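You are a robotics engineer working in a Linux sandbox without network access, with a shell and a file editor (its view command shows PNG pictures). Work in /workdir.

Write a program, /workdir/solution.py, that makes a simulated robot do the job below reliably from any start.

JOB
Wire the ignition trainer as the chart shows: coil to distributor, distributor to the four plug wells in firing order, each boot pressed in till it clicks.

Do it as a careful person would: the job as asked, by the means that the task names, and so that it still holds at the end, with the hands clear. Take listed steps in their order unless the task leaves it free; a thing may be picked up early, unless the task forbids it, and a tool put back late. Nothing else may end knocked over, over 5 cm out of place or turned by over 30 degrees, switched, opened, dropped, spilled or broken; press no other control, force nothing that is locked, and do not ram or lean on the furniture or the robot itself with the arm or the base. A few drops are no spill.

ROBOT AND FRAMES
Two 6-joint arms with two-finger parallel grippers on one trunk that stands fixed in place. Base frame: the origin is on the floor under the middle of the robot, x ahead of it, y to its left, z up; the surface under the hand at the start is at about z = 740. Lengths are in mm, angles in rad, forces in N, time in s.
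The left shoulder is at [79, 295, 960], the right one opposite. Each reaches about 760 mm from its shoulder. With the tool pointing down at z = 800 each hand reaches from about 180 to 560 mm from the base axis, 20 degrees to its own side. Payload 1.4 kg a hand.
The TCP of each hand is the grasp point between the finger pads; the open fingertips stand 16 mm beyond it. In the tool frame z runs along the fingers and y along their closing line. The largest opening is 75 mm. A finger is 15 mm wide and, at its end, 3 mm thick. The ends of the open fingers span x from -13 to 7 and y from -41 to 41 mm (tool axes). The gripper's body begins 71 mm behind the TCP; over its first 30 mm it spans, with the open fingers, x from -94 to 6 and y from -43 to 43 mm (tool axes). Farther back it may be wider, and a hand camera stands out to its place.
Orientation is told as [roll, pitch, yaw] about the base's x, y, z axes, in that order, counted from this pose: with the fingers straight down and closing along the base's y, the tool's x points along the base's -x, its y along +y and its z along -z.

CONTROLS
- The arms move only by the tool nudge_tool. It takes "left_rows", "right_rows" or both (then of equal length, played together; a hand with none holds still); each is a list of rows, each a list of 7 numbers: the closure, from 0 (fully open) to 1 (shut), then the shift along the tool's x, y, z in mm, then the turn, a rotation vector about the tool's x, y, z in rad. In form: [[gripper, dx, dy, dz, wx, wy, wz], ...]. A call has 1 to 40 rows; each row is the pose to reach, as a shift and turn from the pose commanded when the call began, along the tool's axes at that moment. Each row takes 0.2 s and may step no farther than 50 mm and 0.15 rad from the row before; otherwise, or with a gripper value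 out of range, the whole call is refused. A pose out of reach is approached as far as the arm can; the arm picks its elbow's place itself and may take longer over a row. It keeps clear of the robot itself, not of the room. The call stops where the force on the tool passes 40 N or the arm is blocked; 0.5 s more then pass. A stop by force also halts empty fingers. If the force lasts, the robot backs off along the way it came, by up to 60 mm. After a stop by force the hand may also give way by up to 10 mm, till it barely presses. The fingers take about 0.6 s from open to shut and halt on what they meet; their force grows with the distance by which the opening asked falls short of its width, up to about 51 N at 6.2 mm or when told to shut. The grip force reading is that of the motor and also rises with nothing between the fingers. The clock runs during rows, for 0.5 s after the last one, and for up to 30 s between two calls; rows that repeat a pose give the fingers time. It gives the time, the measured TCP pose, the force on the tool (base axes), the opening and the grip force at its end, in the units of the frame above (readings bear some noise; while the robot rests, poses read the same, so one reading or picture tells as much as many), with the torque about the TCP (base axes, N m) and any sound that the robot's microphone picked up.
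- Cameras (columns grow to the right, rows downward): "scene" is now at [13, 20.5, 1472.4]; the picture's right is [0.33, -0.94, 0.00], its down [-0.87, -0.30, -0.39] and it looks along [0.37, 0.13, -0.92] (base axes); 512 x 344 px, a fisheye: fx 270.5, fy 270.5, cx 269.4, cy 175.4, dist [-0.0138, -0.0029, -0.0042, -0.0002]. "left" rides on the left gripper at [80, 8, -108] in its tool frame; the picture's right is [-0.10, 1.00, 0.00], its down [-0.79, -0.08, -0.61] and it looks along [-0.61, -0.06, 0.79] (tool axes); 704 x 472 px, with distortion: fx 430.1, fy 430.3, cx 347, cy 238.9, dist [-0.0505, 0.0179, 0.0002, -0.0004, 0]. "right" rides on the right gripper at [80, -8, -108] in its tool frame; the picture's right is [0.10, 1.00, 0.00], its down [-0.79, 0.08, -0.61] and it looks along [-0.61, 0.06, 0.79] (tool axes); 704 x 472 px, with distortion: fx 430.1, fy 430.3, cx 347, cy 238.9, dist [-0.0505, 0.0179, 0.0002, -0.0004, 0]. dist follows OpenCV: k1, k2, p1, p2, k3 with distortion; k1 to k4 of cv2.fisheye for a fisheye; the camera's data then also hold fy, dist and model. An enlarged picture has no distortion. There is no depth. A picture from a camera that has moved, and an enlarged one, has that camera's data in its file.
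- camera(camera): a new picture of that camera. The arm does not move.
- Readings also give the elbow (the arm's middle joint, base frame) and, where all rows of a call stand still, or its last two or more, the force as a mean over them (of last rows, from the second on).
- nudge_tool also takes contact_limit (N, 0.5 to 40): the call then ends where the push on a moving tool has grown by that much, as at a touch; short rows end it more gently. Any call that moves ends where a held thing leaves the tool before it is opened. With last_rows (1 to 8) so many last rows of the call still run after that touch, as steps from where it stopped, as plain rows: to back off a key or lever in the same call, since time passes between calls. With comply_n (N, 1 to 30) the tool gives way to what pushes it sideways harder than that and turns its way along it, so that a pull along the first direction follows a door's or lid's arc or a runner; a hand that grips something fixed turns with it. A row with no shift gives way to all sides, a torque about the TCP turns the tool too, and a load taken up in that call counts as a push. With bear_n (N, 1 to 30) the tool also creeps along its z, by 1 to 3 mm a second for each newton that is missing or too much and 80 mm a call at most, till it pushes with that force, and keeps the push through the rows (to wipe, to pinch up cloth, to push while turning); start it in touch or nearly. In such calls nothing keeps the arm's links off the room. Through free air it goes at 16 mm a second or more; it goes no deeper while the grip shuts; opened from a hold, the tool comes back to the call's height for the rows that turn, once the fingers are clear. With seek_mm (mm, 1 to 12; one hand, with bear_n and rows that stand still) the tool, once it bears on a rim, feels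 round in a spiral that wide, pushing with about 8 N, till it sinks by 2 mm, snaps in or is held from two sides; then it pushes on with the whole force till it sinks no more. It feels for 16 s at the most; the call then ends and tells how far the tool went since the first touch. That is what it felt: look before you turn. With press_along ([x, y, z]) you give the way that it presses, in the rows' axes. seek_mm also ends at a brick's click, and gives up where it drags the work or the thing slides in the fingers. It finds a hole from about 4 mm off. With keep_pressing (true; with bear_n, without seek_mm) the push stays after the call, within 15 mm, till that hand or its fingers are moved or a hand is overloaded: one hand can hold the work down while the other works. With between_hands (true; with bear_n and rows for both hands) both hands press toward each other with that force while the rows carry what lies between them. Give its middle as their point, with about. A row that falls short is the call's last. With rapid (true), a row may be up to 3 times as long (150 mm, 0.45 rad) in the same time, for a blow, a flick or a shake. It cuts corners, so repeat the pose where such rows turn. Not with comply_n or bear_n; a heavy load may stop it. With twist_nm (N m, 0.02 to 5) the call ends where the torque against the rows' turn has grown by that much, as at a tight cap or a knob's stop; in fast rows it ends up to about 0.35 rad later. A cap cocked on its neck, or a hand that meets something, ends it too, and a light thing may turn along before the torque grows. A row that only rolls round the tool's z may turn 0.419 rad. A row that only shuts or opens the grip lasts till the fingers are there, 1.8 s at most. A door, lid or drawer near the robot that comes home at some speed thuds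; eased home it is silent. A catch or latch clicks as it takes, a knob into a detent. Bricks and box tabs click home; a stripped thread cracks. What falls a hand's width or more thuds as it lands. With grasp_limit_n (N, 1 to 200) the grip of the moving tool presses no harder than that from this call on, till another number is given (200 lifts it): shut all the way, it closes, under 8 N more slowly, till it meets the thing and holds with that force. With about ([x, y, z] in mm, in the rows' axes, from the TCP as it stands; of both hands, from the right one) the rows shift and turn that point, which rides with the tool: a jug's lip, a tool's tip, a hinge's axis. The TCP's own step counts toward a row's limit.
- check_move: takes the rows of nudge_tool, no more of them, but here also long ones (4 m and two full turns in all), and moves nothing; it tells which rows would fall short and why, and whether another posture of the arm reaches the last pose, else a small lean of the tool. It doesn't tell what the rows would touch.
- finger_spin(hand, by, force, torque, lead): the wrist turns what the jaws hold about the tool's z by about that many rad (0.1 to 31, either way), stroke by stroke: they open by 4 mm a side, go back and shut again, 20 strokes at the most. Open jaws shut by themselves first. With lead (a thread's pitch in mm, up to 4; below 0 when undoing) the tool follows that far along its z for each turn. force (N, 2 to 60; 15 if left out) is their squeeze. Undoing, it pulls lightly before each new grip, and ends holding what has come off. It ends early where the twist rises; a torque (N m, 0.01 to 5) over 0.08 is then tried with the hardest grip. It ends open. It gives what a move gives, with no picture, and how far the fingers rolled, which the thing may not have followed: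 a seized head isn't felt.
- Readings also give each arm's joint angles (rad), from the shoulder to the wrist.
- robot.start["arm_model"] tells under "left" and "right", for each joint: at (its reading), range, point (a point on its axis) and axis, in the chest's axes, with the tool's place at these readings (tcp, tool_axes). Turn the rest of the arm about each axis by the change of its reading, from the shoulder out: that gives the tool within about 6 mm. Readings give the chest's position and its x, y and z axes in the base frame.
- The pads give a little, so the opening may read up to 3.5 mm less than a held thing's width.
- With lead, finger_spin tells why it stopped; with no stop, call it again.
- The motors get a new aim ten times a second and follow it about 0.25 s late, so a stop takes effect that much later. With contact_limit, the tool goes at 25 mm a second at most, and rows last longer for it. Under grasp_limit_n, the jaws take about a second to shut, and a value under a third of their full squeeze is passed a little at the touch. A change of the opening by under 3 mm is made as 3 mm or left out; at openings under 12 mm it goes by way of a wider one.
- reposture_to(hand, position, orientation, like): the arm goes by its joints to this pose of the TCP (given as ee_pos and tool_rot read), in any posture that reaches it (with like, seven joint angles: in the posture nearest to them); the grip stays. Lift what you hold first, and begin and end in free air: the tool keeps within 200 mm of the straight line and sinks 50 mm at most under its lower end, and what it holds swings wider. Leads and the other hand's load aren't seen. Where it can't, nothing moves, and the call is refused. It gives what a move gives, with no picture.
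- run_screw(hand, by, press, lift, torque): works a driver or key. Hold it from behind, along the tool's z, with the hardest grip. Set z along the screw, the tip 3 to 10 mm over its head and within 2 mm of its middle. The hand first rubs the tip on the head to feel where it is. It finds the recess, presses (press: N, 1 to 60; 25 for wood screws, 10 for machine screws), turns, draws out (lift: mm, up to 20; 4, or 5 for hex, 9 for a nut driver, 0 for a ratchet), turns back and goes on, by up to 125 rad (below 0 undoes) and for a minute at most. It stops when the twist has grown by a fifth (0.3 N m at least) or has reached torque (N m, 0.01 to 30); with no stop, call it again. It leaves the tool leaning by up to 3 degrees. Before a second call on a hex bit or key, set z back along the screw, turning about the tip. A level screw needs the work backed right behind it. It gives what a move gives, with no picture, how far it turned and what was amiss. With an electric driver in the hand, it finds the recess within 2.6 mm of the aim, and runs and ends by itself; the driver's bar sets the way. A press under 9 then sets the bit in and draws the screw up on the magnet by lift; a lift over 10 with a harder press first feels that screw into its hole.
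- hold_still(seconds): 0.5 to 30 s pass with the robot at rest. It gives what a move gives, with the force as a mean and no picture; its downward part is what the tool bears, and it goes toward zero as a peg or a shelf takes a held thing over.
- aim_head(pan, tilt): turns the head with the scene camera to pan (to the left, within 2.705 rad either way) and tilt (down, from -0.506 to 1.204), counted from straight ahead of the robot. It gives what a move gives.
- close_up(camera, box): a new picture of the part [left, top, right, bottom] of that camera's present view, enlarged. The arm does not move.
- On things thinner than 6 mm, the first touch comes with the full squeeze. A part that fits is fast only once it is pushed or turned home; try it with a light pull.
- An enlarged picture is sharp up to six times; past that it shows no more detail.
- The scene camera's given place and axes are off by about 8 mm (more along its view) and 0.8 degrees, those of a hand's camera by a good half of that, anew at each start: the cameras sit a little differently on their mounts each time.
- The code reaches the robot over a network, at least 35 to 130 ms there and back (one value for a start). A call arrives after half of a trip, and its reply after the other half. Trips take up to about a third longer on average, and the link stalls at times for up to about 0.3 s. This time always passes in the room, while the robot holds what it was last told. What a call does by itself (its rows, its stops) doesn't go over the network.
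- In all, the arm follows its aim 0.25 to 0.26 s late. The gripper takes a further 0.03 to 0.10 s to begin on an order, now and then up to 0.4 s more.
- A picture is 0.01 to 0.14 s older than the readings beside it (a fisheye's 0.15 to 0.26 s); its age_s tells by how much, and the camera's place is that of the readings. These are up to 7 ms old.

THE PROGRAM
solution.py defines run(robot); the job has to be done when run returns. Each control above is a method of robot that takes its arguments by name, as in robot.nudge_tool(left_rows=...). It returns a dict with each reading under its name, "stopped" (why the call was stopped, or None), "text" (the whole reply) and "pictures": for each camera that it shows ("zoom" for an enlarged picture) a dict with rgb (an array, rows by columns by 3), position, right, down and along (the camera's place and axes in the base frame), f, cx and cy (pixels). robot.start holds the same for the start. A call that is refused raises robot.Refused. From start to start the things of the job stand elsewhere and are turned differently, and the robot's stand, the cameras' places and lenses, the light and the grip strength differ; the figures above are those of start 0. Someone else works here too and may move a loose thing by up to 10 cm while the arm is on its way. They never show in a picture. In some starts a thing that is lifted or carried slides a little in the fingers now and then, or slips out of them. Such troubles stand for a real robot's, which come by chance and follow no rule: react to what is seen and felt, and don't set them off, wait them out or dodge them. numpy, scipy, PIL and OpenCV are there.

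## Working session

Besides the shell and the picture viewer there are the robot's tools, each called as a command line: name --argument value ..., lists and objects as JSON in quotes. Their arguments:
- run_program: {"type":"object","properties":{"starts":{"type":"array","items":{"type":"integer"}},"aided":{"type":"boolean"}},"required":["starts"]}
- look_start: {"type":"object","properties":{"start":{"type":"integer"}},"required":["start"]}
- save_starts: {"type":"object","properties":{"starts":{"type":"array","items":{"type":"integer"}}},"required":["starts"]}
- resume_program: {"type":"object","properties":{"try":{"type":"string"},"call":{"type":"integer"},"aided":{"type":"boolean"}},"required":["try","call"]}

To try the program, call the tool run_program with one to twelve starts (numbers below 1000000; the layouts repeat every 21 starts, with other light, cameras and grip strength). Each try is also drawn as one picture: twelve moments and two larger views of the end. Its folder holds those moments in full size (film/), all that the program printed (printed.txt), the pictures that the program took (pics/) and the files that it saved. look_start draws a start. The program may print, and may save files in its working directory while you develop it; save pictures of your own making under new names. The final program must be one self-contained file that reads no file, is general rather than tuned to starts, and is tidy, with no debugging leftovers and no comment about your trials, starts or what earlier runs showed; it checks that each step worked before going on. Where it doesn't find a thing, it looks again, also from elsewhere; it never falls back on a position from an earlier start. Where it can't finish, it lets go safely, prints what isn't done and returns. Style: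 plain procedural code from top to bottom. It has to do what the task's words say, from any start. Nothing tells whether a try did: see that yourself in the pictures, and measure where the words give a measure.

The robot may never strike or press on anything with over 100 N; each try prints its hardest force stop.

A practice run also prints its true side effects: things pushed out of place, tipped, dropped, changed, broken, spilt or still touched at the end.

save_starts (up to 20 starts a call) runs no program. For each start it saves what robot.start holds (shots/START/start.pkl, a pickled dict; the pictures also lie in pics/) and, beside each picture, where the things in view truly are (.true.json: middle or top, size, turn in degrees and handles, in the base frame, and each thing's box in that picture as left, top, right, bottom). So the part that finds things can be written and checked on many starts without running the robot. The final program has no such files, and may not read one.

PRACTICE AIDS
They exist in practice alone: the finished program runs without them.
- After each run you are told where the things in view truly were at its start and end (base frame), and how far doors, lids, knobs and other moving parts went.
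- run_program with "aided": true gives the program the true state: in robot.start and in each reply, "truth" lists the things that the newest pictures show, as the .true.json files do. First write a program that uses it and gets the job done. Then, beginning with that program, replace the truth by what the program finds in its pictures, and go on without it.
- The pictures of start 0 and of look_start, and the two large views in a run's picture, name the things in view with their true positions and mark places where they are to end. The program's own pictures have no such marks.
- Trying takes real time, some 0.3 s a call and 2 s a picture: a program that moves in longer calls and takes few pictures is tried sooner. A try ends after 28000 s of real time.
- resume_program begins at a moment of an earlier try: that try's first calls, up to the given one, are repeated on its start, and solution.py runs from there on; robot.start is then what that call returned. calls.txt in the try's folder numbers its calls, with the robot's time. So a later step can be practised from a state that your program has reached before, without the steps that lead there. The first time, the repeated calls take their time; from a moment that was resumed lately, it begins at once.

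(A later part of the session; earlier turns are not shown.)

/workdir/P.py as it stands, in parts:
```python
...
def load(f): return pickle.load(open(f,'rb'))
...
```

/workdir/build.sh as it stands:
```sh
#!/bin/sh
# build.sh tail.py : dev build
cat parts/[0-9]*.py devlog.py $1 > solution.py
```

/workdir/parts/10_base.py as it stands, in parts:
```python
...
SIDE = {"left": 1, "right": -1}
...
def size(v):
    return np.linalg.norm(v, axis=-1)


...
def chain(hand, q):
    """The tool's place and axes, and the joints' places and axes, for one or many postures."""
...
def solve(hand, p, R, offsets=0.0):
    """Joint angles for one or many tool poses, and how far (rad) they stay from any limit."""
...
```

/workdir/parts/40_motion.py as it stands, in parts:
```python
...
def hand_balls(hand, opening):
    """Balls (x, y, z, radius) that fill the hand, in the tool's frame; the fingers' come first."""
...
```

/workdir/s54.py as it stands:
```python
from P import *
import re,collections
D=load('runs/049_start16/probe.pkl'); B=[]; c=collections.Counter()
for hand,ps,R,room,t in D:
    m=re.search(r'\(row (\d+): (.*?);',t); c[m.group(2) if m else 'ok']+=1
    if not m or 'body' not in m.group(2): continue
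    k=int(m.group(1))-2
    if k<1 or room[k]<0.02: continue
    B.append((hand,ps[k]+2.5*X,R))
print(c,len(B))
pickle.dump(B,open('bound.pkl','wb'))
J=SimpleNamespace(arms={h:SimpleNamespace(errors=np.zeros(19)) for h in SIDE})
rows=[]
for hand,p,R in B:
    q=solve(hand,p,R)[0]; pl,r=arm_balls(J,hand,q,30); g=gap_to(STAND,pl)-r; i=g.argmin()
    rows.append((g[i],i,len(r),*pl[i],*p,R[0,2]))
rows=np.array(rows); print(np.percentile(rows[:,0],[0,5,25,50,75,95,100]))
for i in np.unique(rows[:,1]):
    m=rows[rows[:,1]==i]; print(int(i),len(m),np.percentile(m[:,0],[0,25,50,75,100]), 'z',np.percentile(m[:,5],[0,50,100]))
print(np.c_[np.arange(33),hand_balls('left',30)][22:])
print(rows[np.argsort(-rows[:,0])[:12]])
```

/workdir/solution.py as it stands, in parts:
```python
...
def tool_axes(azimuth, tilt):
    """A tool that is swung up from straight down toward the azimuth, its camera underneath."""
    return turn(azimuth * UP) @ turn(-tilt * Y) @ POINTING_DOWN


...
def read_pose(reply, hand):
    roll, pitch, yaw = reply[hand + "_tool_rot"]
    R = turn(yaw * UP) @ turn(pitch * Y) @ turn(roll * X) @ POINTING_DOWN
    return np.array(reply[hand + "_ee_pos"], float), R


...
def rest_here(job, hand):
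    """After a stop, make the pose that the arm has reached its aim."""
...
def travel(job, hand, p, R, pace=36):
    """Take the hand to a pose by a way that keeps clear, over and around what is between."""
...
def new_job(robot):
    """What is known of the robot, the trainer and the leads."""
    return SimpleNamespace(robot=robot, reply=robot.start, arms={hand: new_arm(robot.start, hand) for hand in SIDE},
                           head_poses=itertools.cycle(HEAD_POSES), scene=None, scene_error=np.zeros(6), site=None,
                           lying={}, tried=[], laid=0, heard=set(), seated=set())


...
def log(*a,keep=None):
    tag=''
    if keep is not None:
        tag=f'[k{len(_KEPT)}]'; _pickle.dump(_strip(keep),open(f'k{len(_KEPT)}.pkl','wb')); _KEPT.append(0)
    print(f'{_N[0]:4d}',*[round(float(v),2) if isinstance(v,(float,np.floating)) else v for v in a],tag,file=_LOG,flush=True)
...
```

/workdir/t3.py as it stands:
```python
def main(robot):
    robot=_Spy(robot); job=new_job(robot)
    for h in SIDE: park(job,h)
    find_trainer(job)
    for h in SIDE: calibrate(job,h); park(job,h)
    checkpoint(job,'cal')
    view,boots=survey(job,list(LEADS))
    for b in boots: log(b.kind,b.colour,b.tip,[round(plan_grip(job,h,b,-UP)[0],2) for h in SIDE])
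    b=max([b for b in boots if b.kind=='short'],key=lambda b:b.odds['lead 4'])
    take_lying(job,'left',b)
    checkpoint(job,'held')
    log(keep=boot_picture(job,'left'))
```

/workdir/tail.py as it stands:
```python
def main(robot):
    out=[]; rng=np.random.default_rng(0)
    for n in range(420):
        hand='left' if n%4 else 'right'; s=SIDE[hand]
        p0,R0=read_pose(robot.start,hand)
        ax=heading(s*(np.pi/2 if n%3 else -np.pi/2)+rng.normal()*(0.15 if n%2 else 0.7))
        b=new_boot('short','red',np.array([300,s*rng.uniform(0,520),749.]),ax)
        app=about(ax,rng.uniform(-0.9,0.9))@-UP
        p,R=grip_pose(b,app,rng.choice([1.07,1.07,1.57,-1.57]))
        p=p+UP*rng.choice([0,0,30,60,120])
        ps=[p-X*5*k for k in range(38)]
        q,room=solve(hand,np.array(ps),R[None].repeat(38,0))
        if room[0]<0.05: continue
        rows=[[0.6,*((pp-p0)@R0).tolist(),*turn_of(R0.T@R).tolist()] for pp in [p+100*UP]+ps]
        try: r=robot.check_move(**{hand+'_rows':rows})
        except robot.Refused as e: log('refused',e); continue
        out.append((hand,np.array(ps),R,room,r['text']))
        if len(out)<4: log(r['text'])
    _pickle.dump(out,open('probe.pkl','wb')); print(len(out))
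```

```bash
cd /workdir && cat > s57.py <<'E'
from P import *
from scipy.optimize import least_squares
B=load('bound.pkl')
Pp=np.array([b[1] for b in B]); RR=np.array([b[2] for b in B]); S=np.array([SIDE[b[0]] for b in B])
JJ=np.array([chain(b[0],solve(*b)[0])[2] for b in B])
def sdf(pl,xf,yh,zt):
    d=np.stack([pl[...,0]-xf,np.abs(pl[...,1])-yh,pl[...,2]-zt],-1); return size(np.maximum(d,0))+np.minimum(d.max(-1),0)
def gaps(v,detail=False):
    xf,yh,zt,op,rw=v[:5]; hb=hand_balls('left',op)[:24]
    fr=v[5:].reshape(-1,4); hb=np.vstack([hb,fr,fr*(1,-1,1,1)])
    pl=Pp[:,None]+np.einsum('nij,kj->nki',RR,hb[:,:3]); pl=np.concatenate([pl,JJ[:,3:5]],1); r=np.r_[hb[:,3],rw,rw]
    g=sdf(pl,xf,yh,zt)-r
    return (g.min(1),g.argmin(1)) if detail else g.min(1)
rng=np.random.default_rng(0); res=[]
for t in range(40):
    v0=np.r_[165,450,rng.uniform(820,900),rng.uniform(30,75),30,-80,30,-85,20,-10,30,-85,20,-44,10,-128,30,84,0,-113,15,45,0,-110,10]
    v1=v0+rng.normal(size=len(v0))*np.r_[5,20,0,0,5,[12,12,12,5]*5]
    r=least_squares(lambda v:np.r_[gaps(v),(v-v0)*0.03],v1,loss='soft_l1',f_scale=2,max_nfev=150); res.append((r.cost,r.x))
for c,x in sorted(res,key=lambda e:e[0])[:4]:
    g,i=gaps(x,True); print(round(c),x[:5],np.percentile(g,[0,5,50,95,100])); print(x[5:].reshape(-1,4).round().tolist(),np.bincount(i))
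E
python s57.py
```

```text
727 [157.93 436.78 863.03  70.71  25.05] [-19.83  -9.39   0.07   4.46  26.47]
[[-91.0, 42.0, -63.0, 21.0], [-8.0, 42.0, -58.0, 24.0], [-44.0, 2.0, -144.0, 26.0], [117.0, 27.0, -105.0, -9.0], [42.0, -0.0, -173.0, 31.0]] [12  5  0  2  0  4  1  0  0  1  0  0  9 13  2  3  0  0  0  0  0  0  0  0 15 26  0  6  1 28 41  2  3  4  0  2]
727 [158.12 437.65 862.83  70.33  25.65] [-20.01  -9.37   0.08   4.6   27.14]
[[-89.0, 40.0, -64.0, 23.0], [-9.0, 43.0, -58.0, 24.0], [-39.0, 4.0, -146.0, 24.0], [100.0, -10.0, -118.0, 7.0], [36.0, 37.0, -113.0, 0.0]] [12  5  0  2  0  4  1  0  0  1  0  0  9 13  2  3  0  0  0  0  0  0  0  0 15 23  0  4  8 28 40  2  4  1  0  3]
731 [158.21 437.76 862.93  70.08  25.5 ] [-20.1   -9.36   0.04   4.63  27.32]
[[-91.0, 41.0, -64.0, 21.0], [-9.0, 43.0, -57.0, 23.0], [-42.0, 5.0, -145.0, 22.0], [101.0, -10.0, -118.0, 7.0], [33.0, 35.0, -111.0, 3.0]] [12  5  0  2  0  4  1  0  0  1  0  0  9 13  2  3  0  0  0  0  0  0  0  0 15 22  0  4  9 27 40  2  4  2  0  3]
732 [157.94 438.06 863.04  70.71  26.4 ] [-19.84  -9.71   0.06   4.52  26.83]
[[-87.0, 39.0, -64.0, 24.0], [-8.0, 43.0, -58.0, 24.0], [-60.0, 29.0, -107.0, 16.0], [101.0, 10.0, -118.0, 7.0], [39.0, -35.0, -114.0, 1.0]] [12  5  0  2  0  4  1  0  0  1  0  0  9 13  2  3  0  0  0  0  0  0  0  0 13 24  2  4  0 29 40  1  4  7  0  4]
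```

```bash
cd /workdir && python - <<'E'
s=open('tail.py').read()
s=s.replace("    out=[]; rng","    r=robot.nudge_tool(left_rows=[[1-31/75,0,0,0,0,0,0]]*5,right_rows=[[1-31/75,0,0,0,0,0,0]]*5)\n    out=[]; rng").replace("range(420)","range(700)").replace("p-X*5*k for k in range(38)","p-X*(20+4*k) for k in range(38)").replace("[0.6,","[1-31/75,").replace("if len(out)<4: log(r['text'])","pass")
open('tail.py','w').write(s)
E
./build.sh tail.py; python -m py_compile solution.py; sed -n 1,3p runs/048_start16/calls.txt | cut -c1-200
```

```text
1 4.2 s nudge_tool
2 8.5 s nudge_tool
3 9.8 s aim_head
```

resume_program --try "048_start16" --call 0

```text
refused: call: 1 to 547 in that try
```

```bash
cd /workdir && python - <<'E'
s=open('tail.py').read()
s=s.replace("    r=robot.nudge_tool(","    job=new_job(robot)\n    for h in SIDE: travel(job,h,np.array([330,SIDE[h]*330,950]),tool_axes(0,0.1))\n    r=robot.nudge_tool(").replace("p0,R0=read_pose(robot.start,hand)","p0,R0=chain(hand,job.arms[hand].aim)[:2]")
s=s.replace("    job=new_job(robot)\n","    job=new_job(robot)\n    for h in SIDE: job.reply=robot.start; rest_here(job,h)\n")
open('tail.py','w').write(s)
E
./build.sh tail.py; python -m py_compile solution.py
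```

```text
(no output)
```

resume_program --try "048_start16" --call 1

```text
start 16: the program ran to its end; ended at 60 s after 500 calls; force stops 0; side effects: none; picture: runs/050_start16/film.png
truly, at the start (base frame, mm): blue coil lead middle [322.0, 243.0, 745.0]; short boot middle [312.0, 391.0, 749.0], turned 4.0 degrees; short boot middle [332.0, 96.0, 749.0], turned -176.0 degrees; shortest red lead middle [323.0, -194.0, 745.0]; short boot middle [330.0, -27.0, 749.0], turned -1.0 degrees; long boot middle [318.0, -372.0, 749.0], turned 178.0 degrees; short red lead middle [306.0, -2.0, 745.0]; short boot middle [308.0, 210.0, 749.0], turned 7.0 degrees; long boot middle [304.0, -226.0, 749.0], turned 4.0 degrees; long red lead middle [250.0, -95.0, 744.0]; short boot middle [246.0, 177.0, 749.0], turned 3.0 degrees; long boot middle [254.0, -378.0, 749.0], turned -179.0 degrees; longest red lead middle [204.0, -35.0, 744.0]; short boot middle [199.0, 288.0, 749.0], turned 101.0 degrees; long boot middle [208.0, -368.0, 749.0], turned 1.0 degrees
truly, at the end (base frame, mm): blue coil lead middle [322.0, 243.0, 745.0]; short boot middle [312.0, 391.0, 749.0], turned 4.0 degrees; short boot middle [332.0, 96.0, 749.0], turned -176.0 degrees; shortest red lead middle [323.0, -194.0, 745.0]; short boot middle [330.0, -27.0, 749.0], turned -1.0 degrees; long boot middle [318.0, -372.0, 749.0], turned 178.0 degrees; short red lead middle [306.0, -2.0, 745.0]; short boot middle [308.0, 210.0, 749.0], turned 7.0 degrees; long boot middle [304.0, -226.0, 749.0], turned 4.0 degrees; long red lead middle [250.0, -95.0, 744.0]; short boot middle [246.0, 177.0, 749.0], turned 3.0 degrees; long boot middle [254.0, -378.0, 749.0], turned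 -179.0 degrees; longest red lead middle [204.0, -35.0, 744.0]; short boot middle [199.0, 288.0, 749.0], turned 101.0 degrees; long boot middle [208.0, -368.0, 749.0], turned 1.0 degrees; oil seal carton middle [375.0, 632.0, 749.0], turned -95.0 degrees
truly, parts that move: brown kit box left front ear turns from 90 (shut) to 0 (open) degrees: -0 at the start, -0 to -0 on the way, -0 at the end
495
```

```bash
cd /workdir && sed -i 's/049_start16/050_start16/; s/2.5\*X/2*X/' s54.py && python s54.py | head -2; sed -i 's/rng.uniform(30,75)/31/' s57.py; python s57.py
```

```text
Counter({"the arm would meet the robot's body": 361, 'joint 4 at its end (1 is at the shoulder)': 93, 'ok': 28, 'joint 6 at its end (1 is at the shoulder)': 9, 'joint 3 at its end (1 is at the shoulder)': 4}) 305
[-56.33 -27.4  -16.73  -6.5   -2.    10.41  33.04]
1186 [159.   437.95 862.71  29.97  28.9 ] [-20.59  -8.43   0.02   4.66  34.07]
[[-78.0, 9.0, -71.0, 37.0], [-22.0, 14.0, -70.0, 32.0], [-55.0, -0.0, -135.0, 26.0], [98.0, -13.0, -117.0, 6.0], [12.0, -46.0, -61.0, -3.0]] [15  9  2  2  1  0  0  0  2  3  1  1 14 24  2  6  0  1  0  0  0  0  0  0 31 18  4  7 30 70 23  0  9 19  0 11]
1189 [158.15 444.25 862.66  31.64  29.92] [-20.34  -8.67   0.01   4.96  34.26]
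[[-79.0, 11.0, -72.0, 36.0], [8.0, 42.0, -60.0, 2.0], [-24.0, 24.0, -115.0, 12.0], [97.0, -16.0, -108.0, -1.0], [35.0, -10.0, -144.0, 5.0]] [14  9  2  2  1  0  0  0  2  3  3  2 13 27  2  4  0  2  0  0  0  0  0  0 35 27  5  6  1 72 38 12  8  2  0 13]
1192 [159.03 438.79 862.66  29.88  29.07] [-20.59  -8.8   -0.07   5.06  33.84]
[[-74.0, 7.0, -72.0, 40.0], [-14.0, 38.0, -86.0, 4.0], [12.0, 46.0, -60.0, -3.0], [99.0, -15.0, -115.0, 3.0], [12.0, -0.0, -135.0, 21.0]] [15  9  2  2  1  0  0  0  2  3  3  2 13 23  2  3  0  1  0  0  0  0  0  0 37  6 22  7  2 83 13 30  9  3  0 12]
1200 [158.76 438.34 862.44  30.34  29.53] [-20.49  -8.27  -0.01   5.1   33.88]
[[-75.0, 8.0, -71.0, 39.0], [-11.0, 23.0, -76.0, 20.0], [-39.0, -20.0, -117.0, 13.0], [98.0, 13.0, -117.0, 6.0], [10.0, -43.0, -58.0, -0.0]] [14  9  2  2  1  0  0  0  2  3  2  2 13 23  2  3  0  1  0  0  0  0  0  0 35 14  7 11 28 80 12  1  7 17  0 14]
```

```bash
cd /workdir && cat > s58.py <<'E'
exec(open('s57.py').read().split('rng=np')[0])
v=np.r_[159,438,863,31,29,-76,22,-76,24,-14,22,-76,24,-44,0,-130,27,95,0,-115,12,45,0,-110,6]
g,i=gaps(v,True); print(np.percentile(g,[0,5,25,50,75,95,100]))
hb=np.vstack([hand_balls('left',31)[:24],v[5:].reshape(-1,4),v[5:].reshape(-1,4)*(1,-1,1,1)])
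for k in list(np.argsort(g)[:16])+list(np.argsort(-g)[:16]):
    pl=Pp[k]+RR[k]@hb[i[k],:3] if i[k]<len(hb) else JJ[k,3+i[k]-len(hb)]
    print('%5.1f'%g[k],i[k],pl.round(),Pp[k].round(),RR[k][:,2],RR[k][:,0],JJ[k,4].round())
E
python s58.py
```

```text
[-20.96  -7.34  -1.52   0.43   2.61   9.5   39.67]
-21.0 12 [140. 118. 756.] [163. 117. 755.] [-0.69 -0.33 -0.65] [ 0.11 -0.93  0.35] [273. 213. 847.]
-17.1 0 [143. 295. 756.] [166. 296. 756.] [-0.64  0.12 -0.76] [-0.18 -0.98 -0.  ] [281. 319. 882.]
-16.1 12 [145. 320. 753.] [168. 318. 756.] [-0.58 -0.33 -0.75] [-0.01 -0.91  0.41] [265. 413. 862.]
-14.9 12 [146. 372. 756.] [169. 370. 756.] [-0.64 -0.03 -0.77] [ 0.05 -1.   -0.  ] [273. 419. 884.]
-14.9 1 [ 146. -371.  752.] [ 165. -360.  757.] [-0.54  0.02 -0.84] [-0.7   0.55  0.46] [ 286. -388.  876.]
-14.6 0 [146. 276. 754.] [169. 274. 756.] [-0.58 -0.18 -0.79] [-0.34 -0.83  0.43] [280. 340. 869.]
-13.1 27 [158. 362. 861.] [242. 296. 757.] [ 0.39  0.18 -0.91] [-0.42  0.91 -0.  ] [196. 226. 908.]
-12.6 12 [148. -96. 753.] [ 171. -102.  757.] [-0.54  0.08 -0.84] [-0.14 -0.99 -0.  ] [266. -71. 896.]
-12.0 0 [148. 181. 749.] [169. 175. 757.] [-0.45 -0.21 -0.87] [-0.62 -0.62  0.47] [271. 237. 880.]
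-11.2 13 [150. 223. 754.] [173. 224. 756.] [-0.57  0.04 -0.82] [0.08 1.   0.  ] [265. 173. 892.]
-10.4 13 [151. 415. 751.] [173. 415. 756.] [-0.49  0.38 -0.78] [0.01 0.9  0.43] [255. 313. 867.]
 -9.5 12 [151. 401. 752.] [174. 398. 757.] [-0.47 -0.   -0.88] [ 0.01 -1.    0.  ] [251. 443. 904.]
 -9.5 0 [148. 430. 755.] [171. 432. 756.] [-0.6   0.07 -0.8 ] [-0.11 -0.99  0.  ] [275. 465. 889.]
 -9.5 12 [152. 319. 752.] [174. 316. 757.] [-0.46  0.   -0.89] [-0.01 -1.   -0.  ] [251. 360. 904.]
 -7.5 30 [176. 313. 864.] [221. 359. 816.] [ 0.36  0.46 -0.81] [-0.13  0.89  0.44] [168. 244. 932.]
 -7.4 29 [ 176. -327.  788.] [ 207. -227.  757.] [ 0.    0.48 -0.88] [0.12 0.87 0.48] [ 201. -345.  881.]
 39.7 2 [ 201. -397.  859.] [ 211. -403.  874.] [-0.04 -0.82 -0.57] [-0.93 -0.17  0.31] [ 258. -259.  955.]
 36.0 30 [195. 250. 911.] [249. 298. 875.] [ 0.63  0.37 -0.68] [-0.51  0.86 -0.  ] [166. 198. 988.]
 24.0 27 [ 92. 389. 899.] [165. 489. 816.] [ 0.69  0.04 -0.73] [ 0.06 -1.   -0.  ] [ 49. 526. 936.]
 22.9 30 [180. 165. 905.] [231. 220. 875.] [ 0.63  0.46 -0.63] [-0.59  0.81 -0.  ] [152. 107. 979.]
 17.7 4 [174. 287. 878.] [195. 288. 877.] [ 0.37 -0.04 -0.93] [-0.12 -0.99 -0.  ] [ 139.  339. 1032.]
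 16.4 27 [187. 376. 845.] [263. 468. 756.] [ 0.63 -0.02 -0.77] [-0.03 -1.   -0.  ] [159. 516. 885.]
 13.5 29 [187. 170. 888.] [210. 277. 875.] [ 0.44  0.54 -0.72] [-0.38  0.84  0.4 ] [154. 151. 978.]
 11.6 25 [195. 314. 857.] [233. 257. 816.] [ 0.48 -0.47 -0.74] [-0.7  -0.71 -0.  ] [184. 367. 939.]
 11.5 24 [ 194. -368.  852.] [ 212. -470.  815.] [-0.49 -0.6  -0.63] [ 0.52 -0.78  0.34] [ 271. -335.  904.]
 10.7 24 [194. 330. 861.] [198. 250. 786.] [-0.54 -0.21 -0.82] [ 0.37 -0.93 -0.  ] [271. 327. 922.]
 10.6 24 [194. 313. 823.] [200. 210. 785.] [-0.47 -0.51 -0.72] [ 0.33 -0.86  0.39] [265. 333. 888.]
 10.4 29 [193. 185. 823.] [209. 287. 785.] [-0.45  0.56 -0.7 ] [0.43 0.82 0.38] [265. 158. 884.]
 10.2 24 [193. 395. 827.] [197. 311. 756.] [-0.6  -0.31 -0.74] [ 0.46 -0.89 -0.  ] [276. 402. 879.]
 10.1 12 [171. 361. 752.] [193. 369. 756.] [-0.37 -0.55 -0.75] [ 0.38 -0.83  0.41] [237. 496. 863.]
  9.7 10 [177. 334. 876.] [198. 332. 818.] [-0.15 -0.03 -0.99] [ 0.21 -0.98 -0.  ] [213. 380. 982.]
  9.5 29 [193. 376. 853.] [179. 478. 815.] [-0.56  0.41 -0.72] [0.15 0.91 0.39] [266. 370. 918.]
```

```bash
cd /workdir && ls && wc -l parts/* && cat full.sh build.sh ed.py res.sh
```

```text
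P.py
__pycache__
am.py
ba.py
ba2.pkl
ba2.py
ba3.py
bound.pkl
build.sh
dev.py
devlog.py
ed.py
edge.py
flats.pkl
full.sh
g.pkl
inject.py
kf.py
kv.py
lg.sh
lib.py
longs.pkl
mont.py
o1.txt
o2.txt
parts
parts_032
parts_039
parts_040
parts_041
parts_043
pics
res.sh
rr.sh
runs
s1.py
s10.py
s11.py
s12.py
s13.py
s14.py
s15.py
s16.py
s17.py
s18.py
s19.py
s2.py
s20.py
s21.py
s22.py
s23.py
s24.py
s25.py
s26.py
s27.py
s28.py
s29.py
s3.py
s30.py
s31.py
s32.py
s33.py
s34.py
s35.py
s36.py
s37.py
s4.py
s40.py
s41.py
s42.py
s43.py
s44.py
s45.py
s46.py
s47.py
s48.py
s5.py
s50.py
s51.py
s52.py
s53.py
s54.py
s55.py
s56.py
s57.py
s58.py
s6.py
s7.py
s8.pkl
s8.py
s9.py
sc.py
shots
sites.pkl
sites2.pkl
solution.py
st.py
start0
survey_tail.py
t1.py
t10.py
t2.py
t3.py
t4.py
t5.py
t6.py
t7.py
t8.py
t9.py
tail.py
tr.py
v
views.pkl
   167 parts/10_base.py
   194 parts/20_cams.py
   106 parts/25_hand.py
   116 parts/30_trainer.py
   120 parts/35_boots.py
   307 parts/40_motion.py
    71 parts/50_setup.py
   176 parts/55_look.py
   290 parts/60_take.py
   245 parts/70_plug.py
   259 parts/80_job.py
  2051 total
#!/bin/sh
cat > tail.py <<EOT
def main(robot):
    do_job(new_job(_Spy(robot)))
EOT
./build.sh tail.py; python -m py_compile solution.py
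#!/bin/sh
# build.sh tail.py : dev build
cat parts/[0-9]*.py devlog.py $1 > solution.py
def sub(f,old,new):
    f='/workdir/parts/'+f+'.py'; s=open(f).read(); assert s.count(old)==1,(f,s.count(old),old); open(f,'w').write(s.replace(old,new))
def between(f,a,b,new):
    f='/workdir/parts/'+f+'.py'; s=open(f).read(); i=s.index(a); j=s.index(b,i+1) if b else len(s); open(f,'w').write(s[:i]+new+s[j:])
#!/bin/sh
# res.sh RUN CP : build a dev program that resumes from a checkpoint
f=$(ls /workdir/runs/$1*/cp_$2*.pkl | head -1)
cat > tail.py <<EOT
def main(robot):
    robot=_Spy(robot); job=restore(robot,'$f')
    ${3:-do_job(job)}
EOT
./build.sh tail.py; python -c "
import pickle;print('$f',pickle.load(open('$f','rb'))[0])"; python -m py_compile solution.py
```

```bash
cd /workdir && cat parts/10_base* parts/40_motion*
```

```text
"""Wire the ignition trainer: coil to distributor, then the plug leads in firing order.

Lengths are in mm and angles in rad. "World" is the base frame as the scene camera sees the
trainer in it. Each arm's readings are tied to the world by an error model that every picture
of its hand camera refines.
"""
import itertools
from types import SimpleNamespace

import cv2
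import numpy as np
from scipy import ndimage
from scipy.sparse import coo_matrix
from scipy.sparse.csgraph import dijkstra
from scipy.spatial import cKDTree

SIDE = {"left": 1, "right": -1}
OTHER = {"left": "right", "right": "left"}
X, Y, UP = np.eye(3)
TABLE = 740.0

# The trainer in its own frame: origin under the distributor's middle, x away from the robot.
SOCKETS = {
    "coil": (0, 104, 842), "centre": (0, 0, 848),
    "tower 1": (-25, -25, 834), "tower 3": (-25, 25, 834),
    "tower 4": (25, 25, 834), "tower 2": (25, -25, 834),
    "well 1": (0, -126, 800), "well 2": (0, -214, 800),
    "well 3": (0, -302, 800), "well 4": (0, -390, 800),
}
PLATE = (-72.0, 72.0, -459.7, 153.7, 746.0)  # near, far, right, left, top

# Boots: length and radius of the nose, and whole length without the strain relief.
BOOTS = {"short": (13.0, 4.0, 43.0), "long": (20.0, 5.5, 64.0)}
BOOT_RADIUS = 9.0

# Leads in the order of the job: the cord's length and the sockets of its left and right end.
LEADS = {
    "coil lead": (240.0, "coil", "centre"),
    "lead 1": (280.0, "tower 1", "well 1"),
    "lead 3": (490.0, "tower 3", "well 3"),
    "lead 4": (590.0, "tower 4", "well 4"),
    "lead 2": (370.0, "tower 2", "well 2"),
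}
# The last tower can only be got at from the right, so the left hand passes this lead's end on.
PASSED_ON = "lead 2"
PATIENCE = 6  # setbacks that are put up with for one lead
MOST_LAID = 4  # times that other leads are laid aside for one lead


# ---------------------------------------------------------------- geometry

def unit(v):
    v = np.asarray(v, float)
    return v / np.maximum(np.linalg.norm(v, axis=-1, keepdims=True), 1e-9)


def size(v):
    return np.linalg.norm(v, axis=-1)


def turn(w):
    return cv2.Rodrigues(np.asarray(w, float))[0]


def turn_of(R):
    return cv2.Rodrigues(np.ascontiguousarray(R))[0].ravel()


def across(v, axis):
    """The unit part of v that is square to the unit vector axis."""
    return unit(v - axis * np.sum(v * axis, -1, keepdims=True))


def heading(angle):
    return np.stack([np.cos(angle), np.sin(angle), np.zeros_like(angle)], -1)


POINTING_DOWN = np.diag([-1.0, 1.0, -1.0])


def tool_axes(azimuth, tilt):
    """A tool that is swung up from straight down toward the azimuth, its camera underneath."""
    return turn(azimuth * UP) @ turn(-tilt * Y) @ POINTING_DOWN


# ---------------------------------------------------------------- kinematics

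JOINT_LOW = np.array([-2.583, -1.535, 0.035, -1.535, 0.035, -2.059])
JOINT_HIGH = np.array([3.019, 2.059, 3.054, 1.535, 3.106, 2.059])
UPPER_ARM, FOREARM, WRIST_LINK = 264.0, 252.24, 74.0
WRIST_TO_TCP = np.array([44.0, 0.0, 166.3])


def about(axis, angle):
    """Rotations about a unit axis by one or many angles."""
    K, angle = np.cross(np.eye(3), axis), np.asarray(angle)[..., None, None]
    return np.eye(3) + np.sin(angle) * K + (1 - np.cos(angle)) * (K @ K)


def chain(hand, q):
    """The tool's place and axes, and the joints' places and axes, for one or many postures."""
    s, q = SIDE[hand], np.moveaxis(q, -1, 0)
    R = about(UP, -s * q[0])
    p = (60, 300 * s, 960) + 20 * R[..., 0]
    points, axes = [p - 20 * R[..., 0]], [-s * R[..., 2]]
    for angle, link in ((q[1], (0, 0, UPPER_ARM)), (q[2] - np.pi / 2, (245, 0, 60)),
                        (q[3], (WRIST_LINK, 0, 0))):
        points.append(p)
        axes.append(R[..., 1])
        R = R @ about(Y, angle)
        p = p + R @ link
    axes.append(s * R[..., 2])
    R = R @ about(UP, s * (q[4] - np.pi / 2))
    axes.append(-s * R[..., 0])
    R = R @ about(X, -s * q[5]) @ about(Y, np.pi / 2)
    return p + R @ WRIST_TO_TCP, R, np.stack(points + [p, p], -2), np.stack(axes, -2)


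def solve(hand, p, R, offsets=0.0):
    """Joint angles for one or many tool poses, and how far (rad) they stay from any limit."""
    s = SIDE[hand]
    x, y, z = R[..., 0], R[..., 1], R[..., 2]
    wrist = p - R @ WRIST_TO_TCP - (60, 300 * s, 960)
    azimuth = np.arctan2(wrist[..., 1], wrist[..., 0])
    out = np.stack([np.cos(azimuth), np.sin(azimuth), 0 * azimuth], -1)
    slope = np.arctan2(z[..., 2], np.sum(z * out, -1))
    slope = np.where(slope > np.pi / 2, slope - 2 * np.pi, slope)
    swing = np.arcsin(np.clip(np.sum(z * np.cross(UP, out), -1), -1, 1))
    normal = np.cos(slope)[..., None] * UP - np.sin(slope)[..., None] * out
    roll = np.arctan2(np.sum(normal * y, -1), -np.sum(normal * x, -1))
    a = size(wrist[..., :2]) - 20 - WRIST_LINK * np.cos(slope)
    b = wrist[..., 2] - WRIST_LINK * np.sin(slope)
    span, spread = np.hypot(a, b), UPPER_ARM ** 2 - FOREARM ** 2
    upper = np.arctan2(b, a) + np.arccos(np.clip((span + spread / span) / (2 * UPPER_ARM), -1, 1))
    lower = np.arctan2(b, a) - np.arccos(np.clip((span - spread / span) / (2 * FOREARM), -1, 1))
    lower = lower - np.arctan2(60, 245)
    q = np.stack([-s * azimuth, np.pi / 2 - upper, upper - lower, lower - slope,
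                  np.pi / 2 + s * swing, -s * roll], -1)
    room = np.minimum(q - offsets - JOINT_LOW, JOINT_HIGH - q + offsets).min(-1)
    return q, np.minimum(room, (UPPER_ARM + FOREARM - span) / 150)


def read_pose(reply, hand):
    roll, pitch, yaw = reply[hand + "_tool_rot"]
    R = turn(yaw * UP) @ turn(pitch * Y) @ turn(roll * X) @ POINTING_DOWN
    return np.array(reply[hand + "_ee_pos"], float), R


# An arm's error model: offsets of the joints, their sag under the links' weight, a shift of the
# arm's foot, and a shift and turn of the camera on its mount.
ARM_SPREAD = np.r_[[0.03] * 6, 0.002, 0.002, 0.005, 0.005, [9.0] * 3, [4.5, 3.5, 5.5], [0.006] * 3]
LINK_WEIGHTS = np.array([0.0147, 0.0098, 0.0039, 0.0039, 0.0059])  # N m for each mm of lever


def misreading(hand, q, errors):
    """By how much the joints' true angles exceed their readings q."""
    p, R, points, axes = chain(hand, q)
    middles = np.vstack([(points[1:4] + points[2:5]) / 2, points[4], p + R @ (-44, 0, -100)])
    loads = [np.cross(UP, LINK_WEIGHTS[j - 1:] @ (middles[j - 1:] - points[j])) @ axes[j]
             for j in range(1, 5)]
    return errors[:6] + np.r_[0, errors[6:10] * loads, 0]


def true_tool(hand, q, errors):
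    """Where the tool is in the world when the joints read q."""
    p, R = chain(hand, q + misreading(hand, q, errors))[:2]
    return p + errors[10:13], R


# ---------------------------------------------------------------- moving the arms

JOINT_STIFFNESS = np.array([80.0, 80, 80, 10, 10, 10])  # N m per rad
JOINT_PLAY = np.array([6, 11, 9, 10, 8, 6]) / 1000  # lead (rad) at which a joint overcomes its friction
MOST_DROOP = np.array([40, 50, 50, 130, 130, 80]) / 1000
STAND = np.array([(0, 0, 165, 400, 0, 900), (-20, 0, 0, 0, 90, 1500)], float)  # the robot's deck and mast


class Trouble(Exception):
    """A step has not worked."""


def new_arm(reply, hand):
    """What is known of an arm. Its grip is sound if the lead can be wired from it.

    Its slack is, for each joint, the droop and the play under its aim."""
    q = solve(hand, *read_pose(reply, hand))[0]
    return SimpleNamespace(aim=q, closure=0.0, held=None, lead=None, sound=False, least_opening=0.0,
                           socket=None, failures=0,
                           errors=np.zeros(19), cov=np.diag(ARM_SPREAD ** 2), calibration=None, view=None,
                           slack=np.c_[np.zeros(6), JOINT_PLAY],
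                           slack_cov=np.tile(np.diag([0.005, 0.002]) ** 2, (6, 1, 1)))


def readings(job, hand):
    return solve(hand, *read_pose(job.reply, hand))[0]


def posture(job, hand):
    """The true joint angles."""
    q = readings(job, hand)
    return q + misreading(hand, q, job.arms[hand].errors)


def tool_pose(job, hand):
    return true_tool(hand, readings(job, hand), job.arms[hand].errors)


def opening_of(job, hand):
    return job.reply[hand + "_gripper_width"]


def reach(job, hand, p, R):
    """The true joint angles for tool poses in the world, and their room (rad) to the limits."""
    errors = job.arms[hand].errors
    return solve(hand, p - errors[10:13], R, errors[:6])


def ask(job, control, **arguments):
    """Use a control of the robot, and note if a boot was heard to snap in or to pop out."""
    reply = control(**arguments)
    job.heard |= {sound for line in reply["text"].splitlines() for sound in ("snap", "pop")
                  if line.startswith("heard") and sound in line}
    return reply


def send(job, aims):
    """Play rows of joint aims, as many for each hand. Tells whether they all ran."""
    lead_in = max(rows_between(hand, job.arms[hand].aim, rows[0], 44) for hand, rows in aims.items())
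    aims = {hand: np.vstack([np.linspace(job.arms[hand].aim, rows[0], 2 + int(lead_in))[1:-1], rows])
            for hand, rows in aims.items()}
    for first in range(0, len(next(iter(aims.values()))), 40):
        rows, ends = {}, {}
        for hand, all_aims in aims.items():
            arm = job.arms[hand]
            chunk = np.clip(all_aims[first:first + 40], JOINT_LOW + 0.01, JOINT_HIGH - 0.01)
            p0, R0 = chain(hand, arm.aim)[:2]
            rows[hand + "_rows"] = [[arm.closure, *((p - p0) @ R0).tolist(), *turn_of(R0.T @ R).tolist()]
                                    for p, R in zip(*chain(hand, chunk)[:2])]
            ends[hand] = chunk[-1]
        job.reply = ask(job, job.robot.nudge_tool, **rows)
        cut_short = job.reply["stopped"] or "short by" in job.reply["text"]
        for hand, end in ends.items():
            job.arms[hand].aim = end
        for hand in SIDE if job.reply["stopped"] else aims if cut_short else ():
            rest_here(job, hand)
        for hand, arm in job.arms.items():
            if arm.held and opening_of(job, hand) < arm.least_opening:
                arm.held = None
                raise Trouble(f"a boot has slipped out of the {hand} hand")
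        if cut_short:
            return False
    return True


def rest_here(job, hand):
    """After a stop, make the pose that the arm has reached its aim."""
    job.arms[hand].aim = readings(job, hand)
    try:
        job.reply = ask(job, job.robot.reposture_to, hand=hand, position=job.reply[hand + "_ee_pos"],
                        orientation=job.reply[hand + "_tool_rot"], like=job.reply[hand + "_joint angles"])
    except job.robot.Refused as refusal:
        print(f"The {hand} arm stays as it is: {refusal}")


def learn_slack(arm, before, aims, after):
    """Follow each joint's droop and play from where it came to rest under the aims."""
    for j in range(6):
        (droop, play), q, last = arm.slack[j], before[j], None
        for aim in aims[:, j]:
            if abs(aim - droop - q) > play - 1e-5:
                last = aim, np.sign(aim - droop - q)
                q = aim - droop - play * last[1]
        arm.slack_cov[j] += np.diag([0.0005 ** 2 + (0.002 * size(after - before)) ** 2, 0.0002 ** 2])
        if last is not None:
            H, surprise = np.array([1, last[1]]), np.clip(q - after[j], -0.025, 0.025)
            arm.slack_cov[j, 0, 0] += (0.5 * surprise) ** 2
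            gain = arm.slack_cov[j] @ H / (H @ arm.slack_cov[j] @ H + 0.004 ** 2)
            arm.slack[j] += gain * surprise
            arm.slack_cov[j] -= np.outer(gain, H @ arm.slack_cov[j])
    wound, play = aims[-1] - after, 1.1 * arm.slack[:, 1]
    arm.slack[:, 0] = np.clip(arm.slack[:, 0], wound - play, wound + play)
    arm.slack = np.clip(arm.slack, np.c_[-MOST_DROOP, 0.3 * JOINT_PLAY], np.c_[MOST_DROOP, 2.2 * JOINT_PLAY])


def rows_between(hand, a, b, pace):
    p, R = chain(hand, np.linspace(a, b, 5))[:2]
    swing = max(size(turn_of(R[k].T @ R[k + 1])) for k in range(4))
    return 4 * max(size(np.diff(p, axis=0)).max() / pace, swing / min(0.09, pace / 250))


def follow(job, paths, pace=30, free=True, ease=1, rest=2):
    """Take the hands through postures, each joint's aim leading by its slack. Tells if they got through.

    pace is in mm a row, and it is reached and left over ease rows."""
    lengths = {}
    for hand, path in paths.items():
        path = np.vstack([posture(job, hand), path])
        steps = [rows_between(hand, a, b, pace) + 1e-6 for a, b in itertools.pairwise(path)]
        lengths[hand] = path, np.r_[0, np.cumsum(steps)]
    count = int(np.ceil(max(along[-1] for _, along in lengths.values())))
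    shares = np.r_[0, np.cumsum(np.convolve(np.ones(count), np.hanning(ease + 2)[1:-1]))]
    aims, before = {}, {hand: readings(job, hand) for hand in paths}
    for hand, (path, along) in lengths.items():
        arm, at = job.arms[hand], along[-1] * shares / shares[-1]
        rows = np.stack([np.interp(at, along, joint) for joint in path.T], 1)
        rows = np.array([q - misreading(hand, q - misreading(hand, q, arm.errors), arm.errors) for q in rows])
        lead = arm.slack[:, 1] * np.clip(np.diff(rows, axis=0) / np.diff(shares / shares[-1])[:, None] / 0.0012, -1, 1)
        lead = np.vstack([lead] + [lead[-1]] * rest + [0 * lead[-1]])
        aims[hand] = np.vstack([rows[1:]] + [rows[-1]] * (rest + 1)) + arm.slack[:, 0] + lead
    done = send(job, aims)
    if done and free:
        for hand in paths:
            learn_slack(job.arms[hand], before[hand], aims[hand], readings(job, hand))
    return done


def straight(job, hand, p, R, start=None):
    """Postures along a straight line to a tool pose, and their least room."""
    p0, R0 = start or tool_pose(job, hand)
    swing = turn_of(R @ R0.T)
    share = np.linspace(0, 1, 2 + int(size(p - p0) / 15 + size(swing) / 0.1))[1:]
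    q, room = reach(job, hand, p0 + share[:, None] * (p - p0), about(unit(swing), share * size(swing)) @ R0)
    return q, room.min()


def glide(job, hand, p, R, pace=20, free=True):
    path, room = straight(job, hand, p, R)
    return room > 0 and follow(job, {hand: path}, pace, free)


def settle(job, hand, p, R, within=0.8, tries=4):
    """Bring the tool closely to a pose nearby."""
    for _ in range(tries):
        now, axes = tool_pose(job, hand)
        if size(now - p) < within and size(turn_of(axes.T @ R)) < within / 80:
            break
        glide(job, hand, p, R, 10)
    return size(tool_pose(job, hand)[0] - p)


def set_fingers(job, hand, opening):
    arm = job.arms[hand]
    arm.closure = float(np.clip(1 - opening / 75, 0, 1))
    send(job, {hand: np.array([arm.aim] * 4)})


# ---------------------------------------------------------------- keeping clear

def hand_balls(hand, opening):
    """Balls (x, y, z, radius) that fill the hand, in the tool's frame; the fingers' come first."""
    ridge = [(6.5 - t / 2, t / 2, z, t / 2) for z, t in ((14.5, 3), (4, 5), (-8, 7), (-24, 13), (-40, 19), (-54, 25))]
    slant = [(x + 2, 2, z - 1, 2) for x, _, z in FINGER_SLANT[[0, 2, 3, 4, 5]]] + [(-50, 5, -56, 5)]
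    fingers = [(x, s * (y + opening / 2), z, r) for x, y, z, r in ridge + slant for s in (1, -1)]
    body = [(x, y, -86, 20) for x in (-76, -44, -12) for y in (-25, 25)]
    y = 8 * SIDE[hand]
    return np.array(fingers + body + [(-44, 0, -128, 38), (45, y, -110, 10), (84, y, -113, 18)])


def arm_balls(job, hand, q, opening=None, held=None):
    """Places and radii of balls that fill the hand, a boot in it and the forearm, at postures q."""
    balls = hand_balls(hand, opening_of(job, hand) if opening is None else opening)
    if held:
        balls = np.vstack([balls, [(*held.tip - back * held.axis, r) for back, r in ((5, 5), (22, 9))]])
    p, R, joints, _ = chain(hand, q)
    share = np.linspace(0, 1, 5)[:, None]
    forearm = joints[..., 2:3, :] + share * (joints[..., 3:4, :] - joints[..., 2:3, :])
    places = np.concatenate([p[..., None, :] + balls[:, :3] @ np.swapaxes(R, -1, -2), forearm, joints[..., 4:5, :]], -2)
    return places + job.arms[hand].errors[10:13], np.r_[balls[:, 3], [38] * 6]


def solids_of(job, wide=False):
    """The trainer with the boots that are in it, and the chart behind it; wide adds the cords' arches."""
    arches = [(0, SOCKETS[name][1], 20, 70, 30, 985) for name in job.seated if wide]
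    return np.vstack([with_boots(job.seated), (300, -150, 200, 700, 0, 1015), *arches])


def room_around(job, hand, q, opening=None, wide=False):
    """How far (mm) the arm stays from the table, and from all else, at postures q."""
    places, radii = arm_balls(job, hand, q, opening, job.arms[hand].held)
    others, other_radii = arm_balls(job, OTHER[hand], posture(job, OTHER[hand]))
    big = other_radii > 4
    gaps = [gap_to(STAND, places), (size(places[..., None, :] - others[big]) - other_radii[big]).min(-1) - 12]
    if job.site:
        gaps.append(gap_to(solids_of(job, wide), to_trainer(job.site, places)))
    return (places[..., 2] - radii).min(-1) - TABLE, (np.min(gaps, 0) - radii).min(-1)


def travel(job, hand, p, R, pace=36):
    """Take the hand to a pose by a way that keeps clear, over and around what is between."""
    start, (goal, room) = posture(job, hand), reach(job, hand, p, R)
    if room < 0:
        raise Trouble(f"a pose is out of the {hand} arm's reach")
    s, stops = SIDE[hand], [start, goal]
    places = [(at + UP * up - X * back, axes) for at, axes in (tool_pose(job, hand), (p, R))
              for up, back in ((50, 0), (110, 0), (170, 0), (30, 70), (100, 90), (170, 90))]
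    places += [(np.array([300, s * y, 980]), tool_axes(0, 0.3)) for y in (150, 300, 450)]
    stops += [q for q, room in (reach(job, hand, *place) for place in places) if room > 0.02]
    costs, share = np.zeros((len(stops), len(stops))), np.linspace(0, 1, 12)[:, None]
    for a, b in itertools.combinations(range(len(stops)), 2):
        way = stops[a] + share * (stops[b] - stops[a])
        length = 0.25 + size(stops[b] - stops[a])
        table, hard = room_around(job, hand, way)
        soft = np.minimum(room_around(job, hand, way, wide=True)[1], table - 20)
        costs[a, b] = length * (1 + np.mean(np.clip(25 - soft, 0, 60)) / 6 + np.mean(np.clip(20 - hard, 0, 60)) / 2)
        costs[a, b] += 3 * np.clip(6 - min(table[1:].min(), hard[1:].min()), 0, 60)
    before = dijkstra(costs, directed=False, indices=0, return_predecessors=True)[1]
    way = [1]
    while before[way[0]] > 0:
        way.insert(0, before[way[0]])
    if not follow(job, {hand: [stops[k] for k in way]}, pace, ease=12 if job.arms[hand].held else 1):
        raise Trouble(f"the {hand} arm was stopped on its way")


def haul(job, hand, p, R, pace):
    """Take the hand to a pose so that the held lead goes straight, and thus stays off the trainer."""
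    held, (goal, room) = job.arms[hand].held, reach(job, hand, p, R)
    share, offsets = np.linspace(0, 1, 24)[:, None], job.arms[hand].errors[:6]
    path = (1 - share) * posture(job, hand) + share * goal
    low, high = np.minimum(JOINT_LOW + offsets + 0.1, path), np.maximum(JOINT_HIGH + offsets - 0.1, path)
    for _ in range(30):
        places, frames, points, axes = chain(hand, path)
        cord, axis = places + frames @ (held.back - 110 * held.axis), frames @ held.axis
        # A boot that sets out and arrives along the table is kept from swinging across it.
        lever = 200 * max(axis[0] @ axis[-1], 0)
        marks = np.c_[cord, lever * axis[:, 0]]
        slopes = np.dstack([np.cross(axes, cord[:, None] - points), lever * np.cross(axes, axis[:, None])[..., 0]])
        miss = marks[0] + (marks[-1] - marks[0]) * share - marks
        pulls = np.linalg.solve(np.swapaxes(slopes, 1, 2) @ slopes + 100 ** 2 * np.eye(4), miss[..., None])
        path = np.clip(path + (slopes @ pulls)[..., 0], low, high)
    table, other = room_around(job, hand, path, wide=True)
    log("haul", size(miss).max(), table.min(), other.min(), other[[0, -1]], np.abs(np.diff(path, axis=0)).max())
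    clear = room > 0 and min(table.min(), other.min()) > min(0, other[0], other[-1]) - 3
    if not clear or not follow(job, {hand: path[1:]}, pace, ease=12):
        travel(job, hand, p, R, pace)


def park(job, hand):
    """Take the hand out to its side, where it hides nothing from the scene camera."""
    place = np.array([170, SIDE[hand] * 580, 990])
    if size(tool_pose(job, hand)[0] - place) > 30:
        travel(job, hand, place, tool_axes(SIDE[hand] * 1.0, 0.15))


# ---------------------------------------------------------------- taking pictures

def scene_picture(job, point=None, half=45):
    """The scene camera's picture, whole or enlarged around a point, with the camera's error taken off."""
    if point is None:
        job.scene = picture = ask(job, job.robot.camera, camera="scene")["pictures"]["scene"]
    else:
        pixel = project(nudged_camera(job.scene, job.scene_error), point)
        picture = enlarged(job, "scene", job.scene, pixel, (half, half))
    return nudged_camera(prepared(picture), job.scene_error)


def enlarged(job, camera, whole, pixel, half):
    height, width = whole["rgb"].shape[:2]
    middle = np.clip(pixel, half, np.subtract((width, height), half))
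    box = [int(round(v)) for v in (*(middle - half), *(middle + half))]
    return ask(job, job.robot.close_up, camera=camera, box=box)["pictures"]["zoom"]


def hand_picture(job, hand, around=None):
    """A hand camera's picture, whole or enlarged around a point in the tool's frame."""
    arm = job.arms[hand]
    if around is None:
        arm.view = picture = ask(job, job.robot.camera, camera=hand)["pictures"][hand]
    else:
        picture = enlarged(job, hand, arm.view, project(placed(arm.view, *mount(hand, arm.errors)), around), (117, 78))
    picture = prepared(picture)
    picture["joints"] = joints_at_picture(hand, picture)
    in_tool = placed(picture, *mount(hand, arm.errors))
    picture["hidden"] = blotted(in_tool, finger_bodies(opening_of(job, hand)), 7)
    return picture
```

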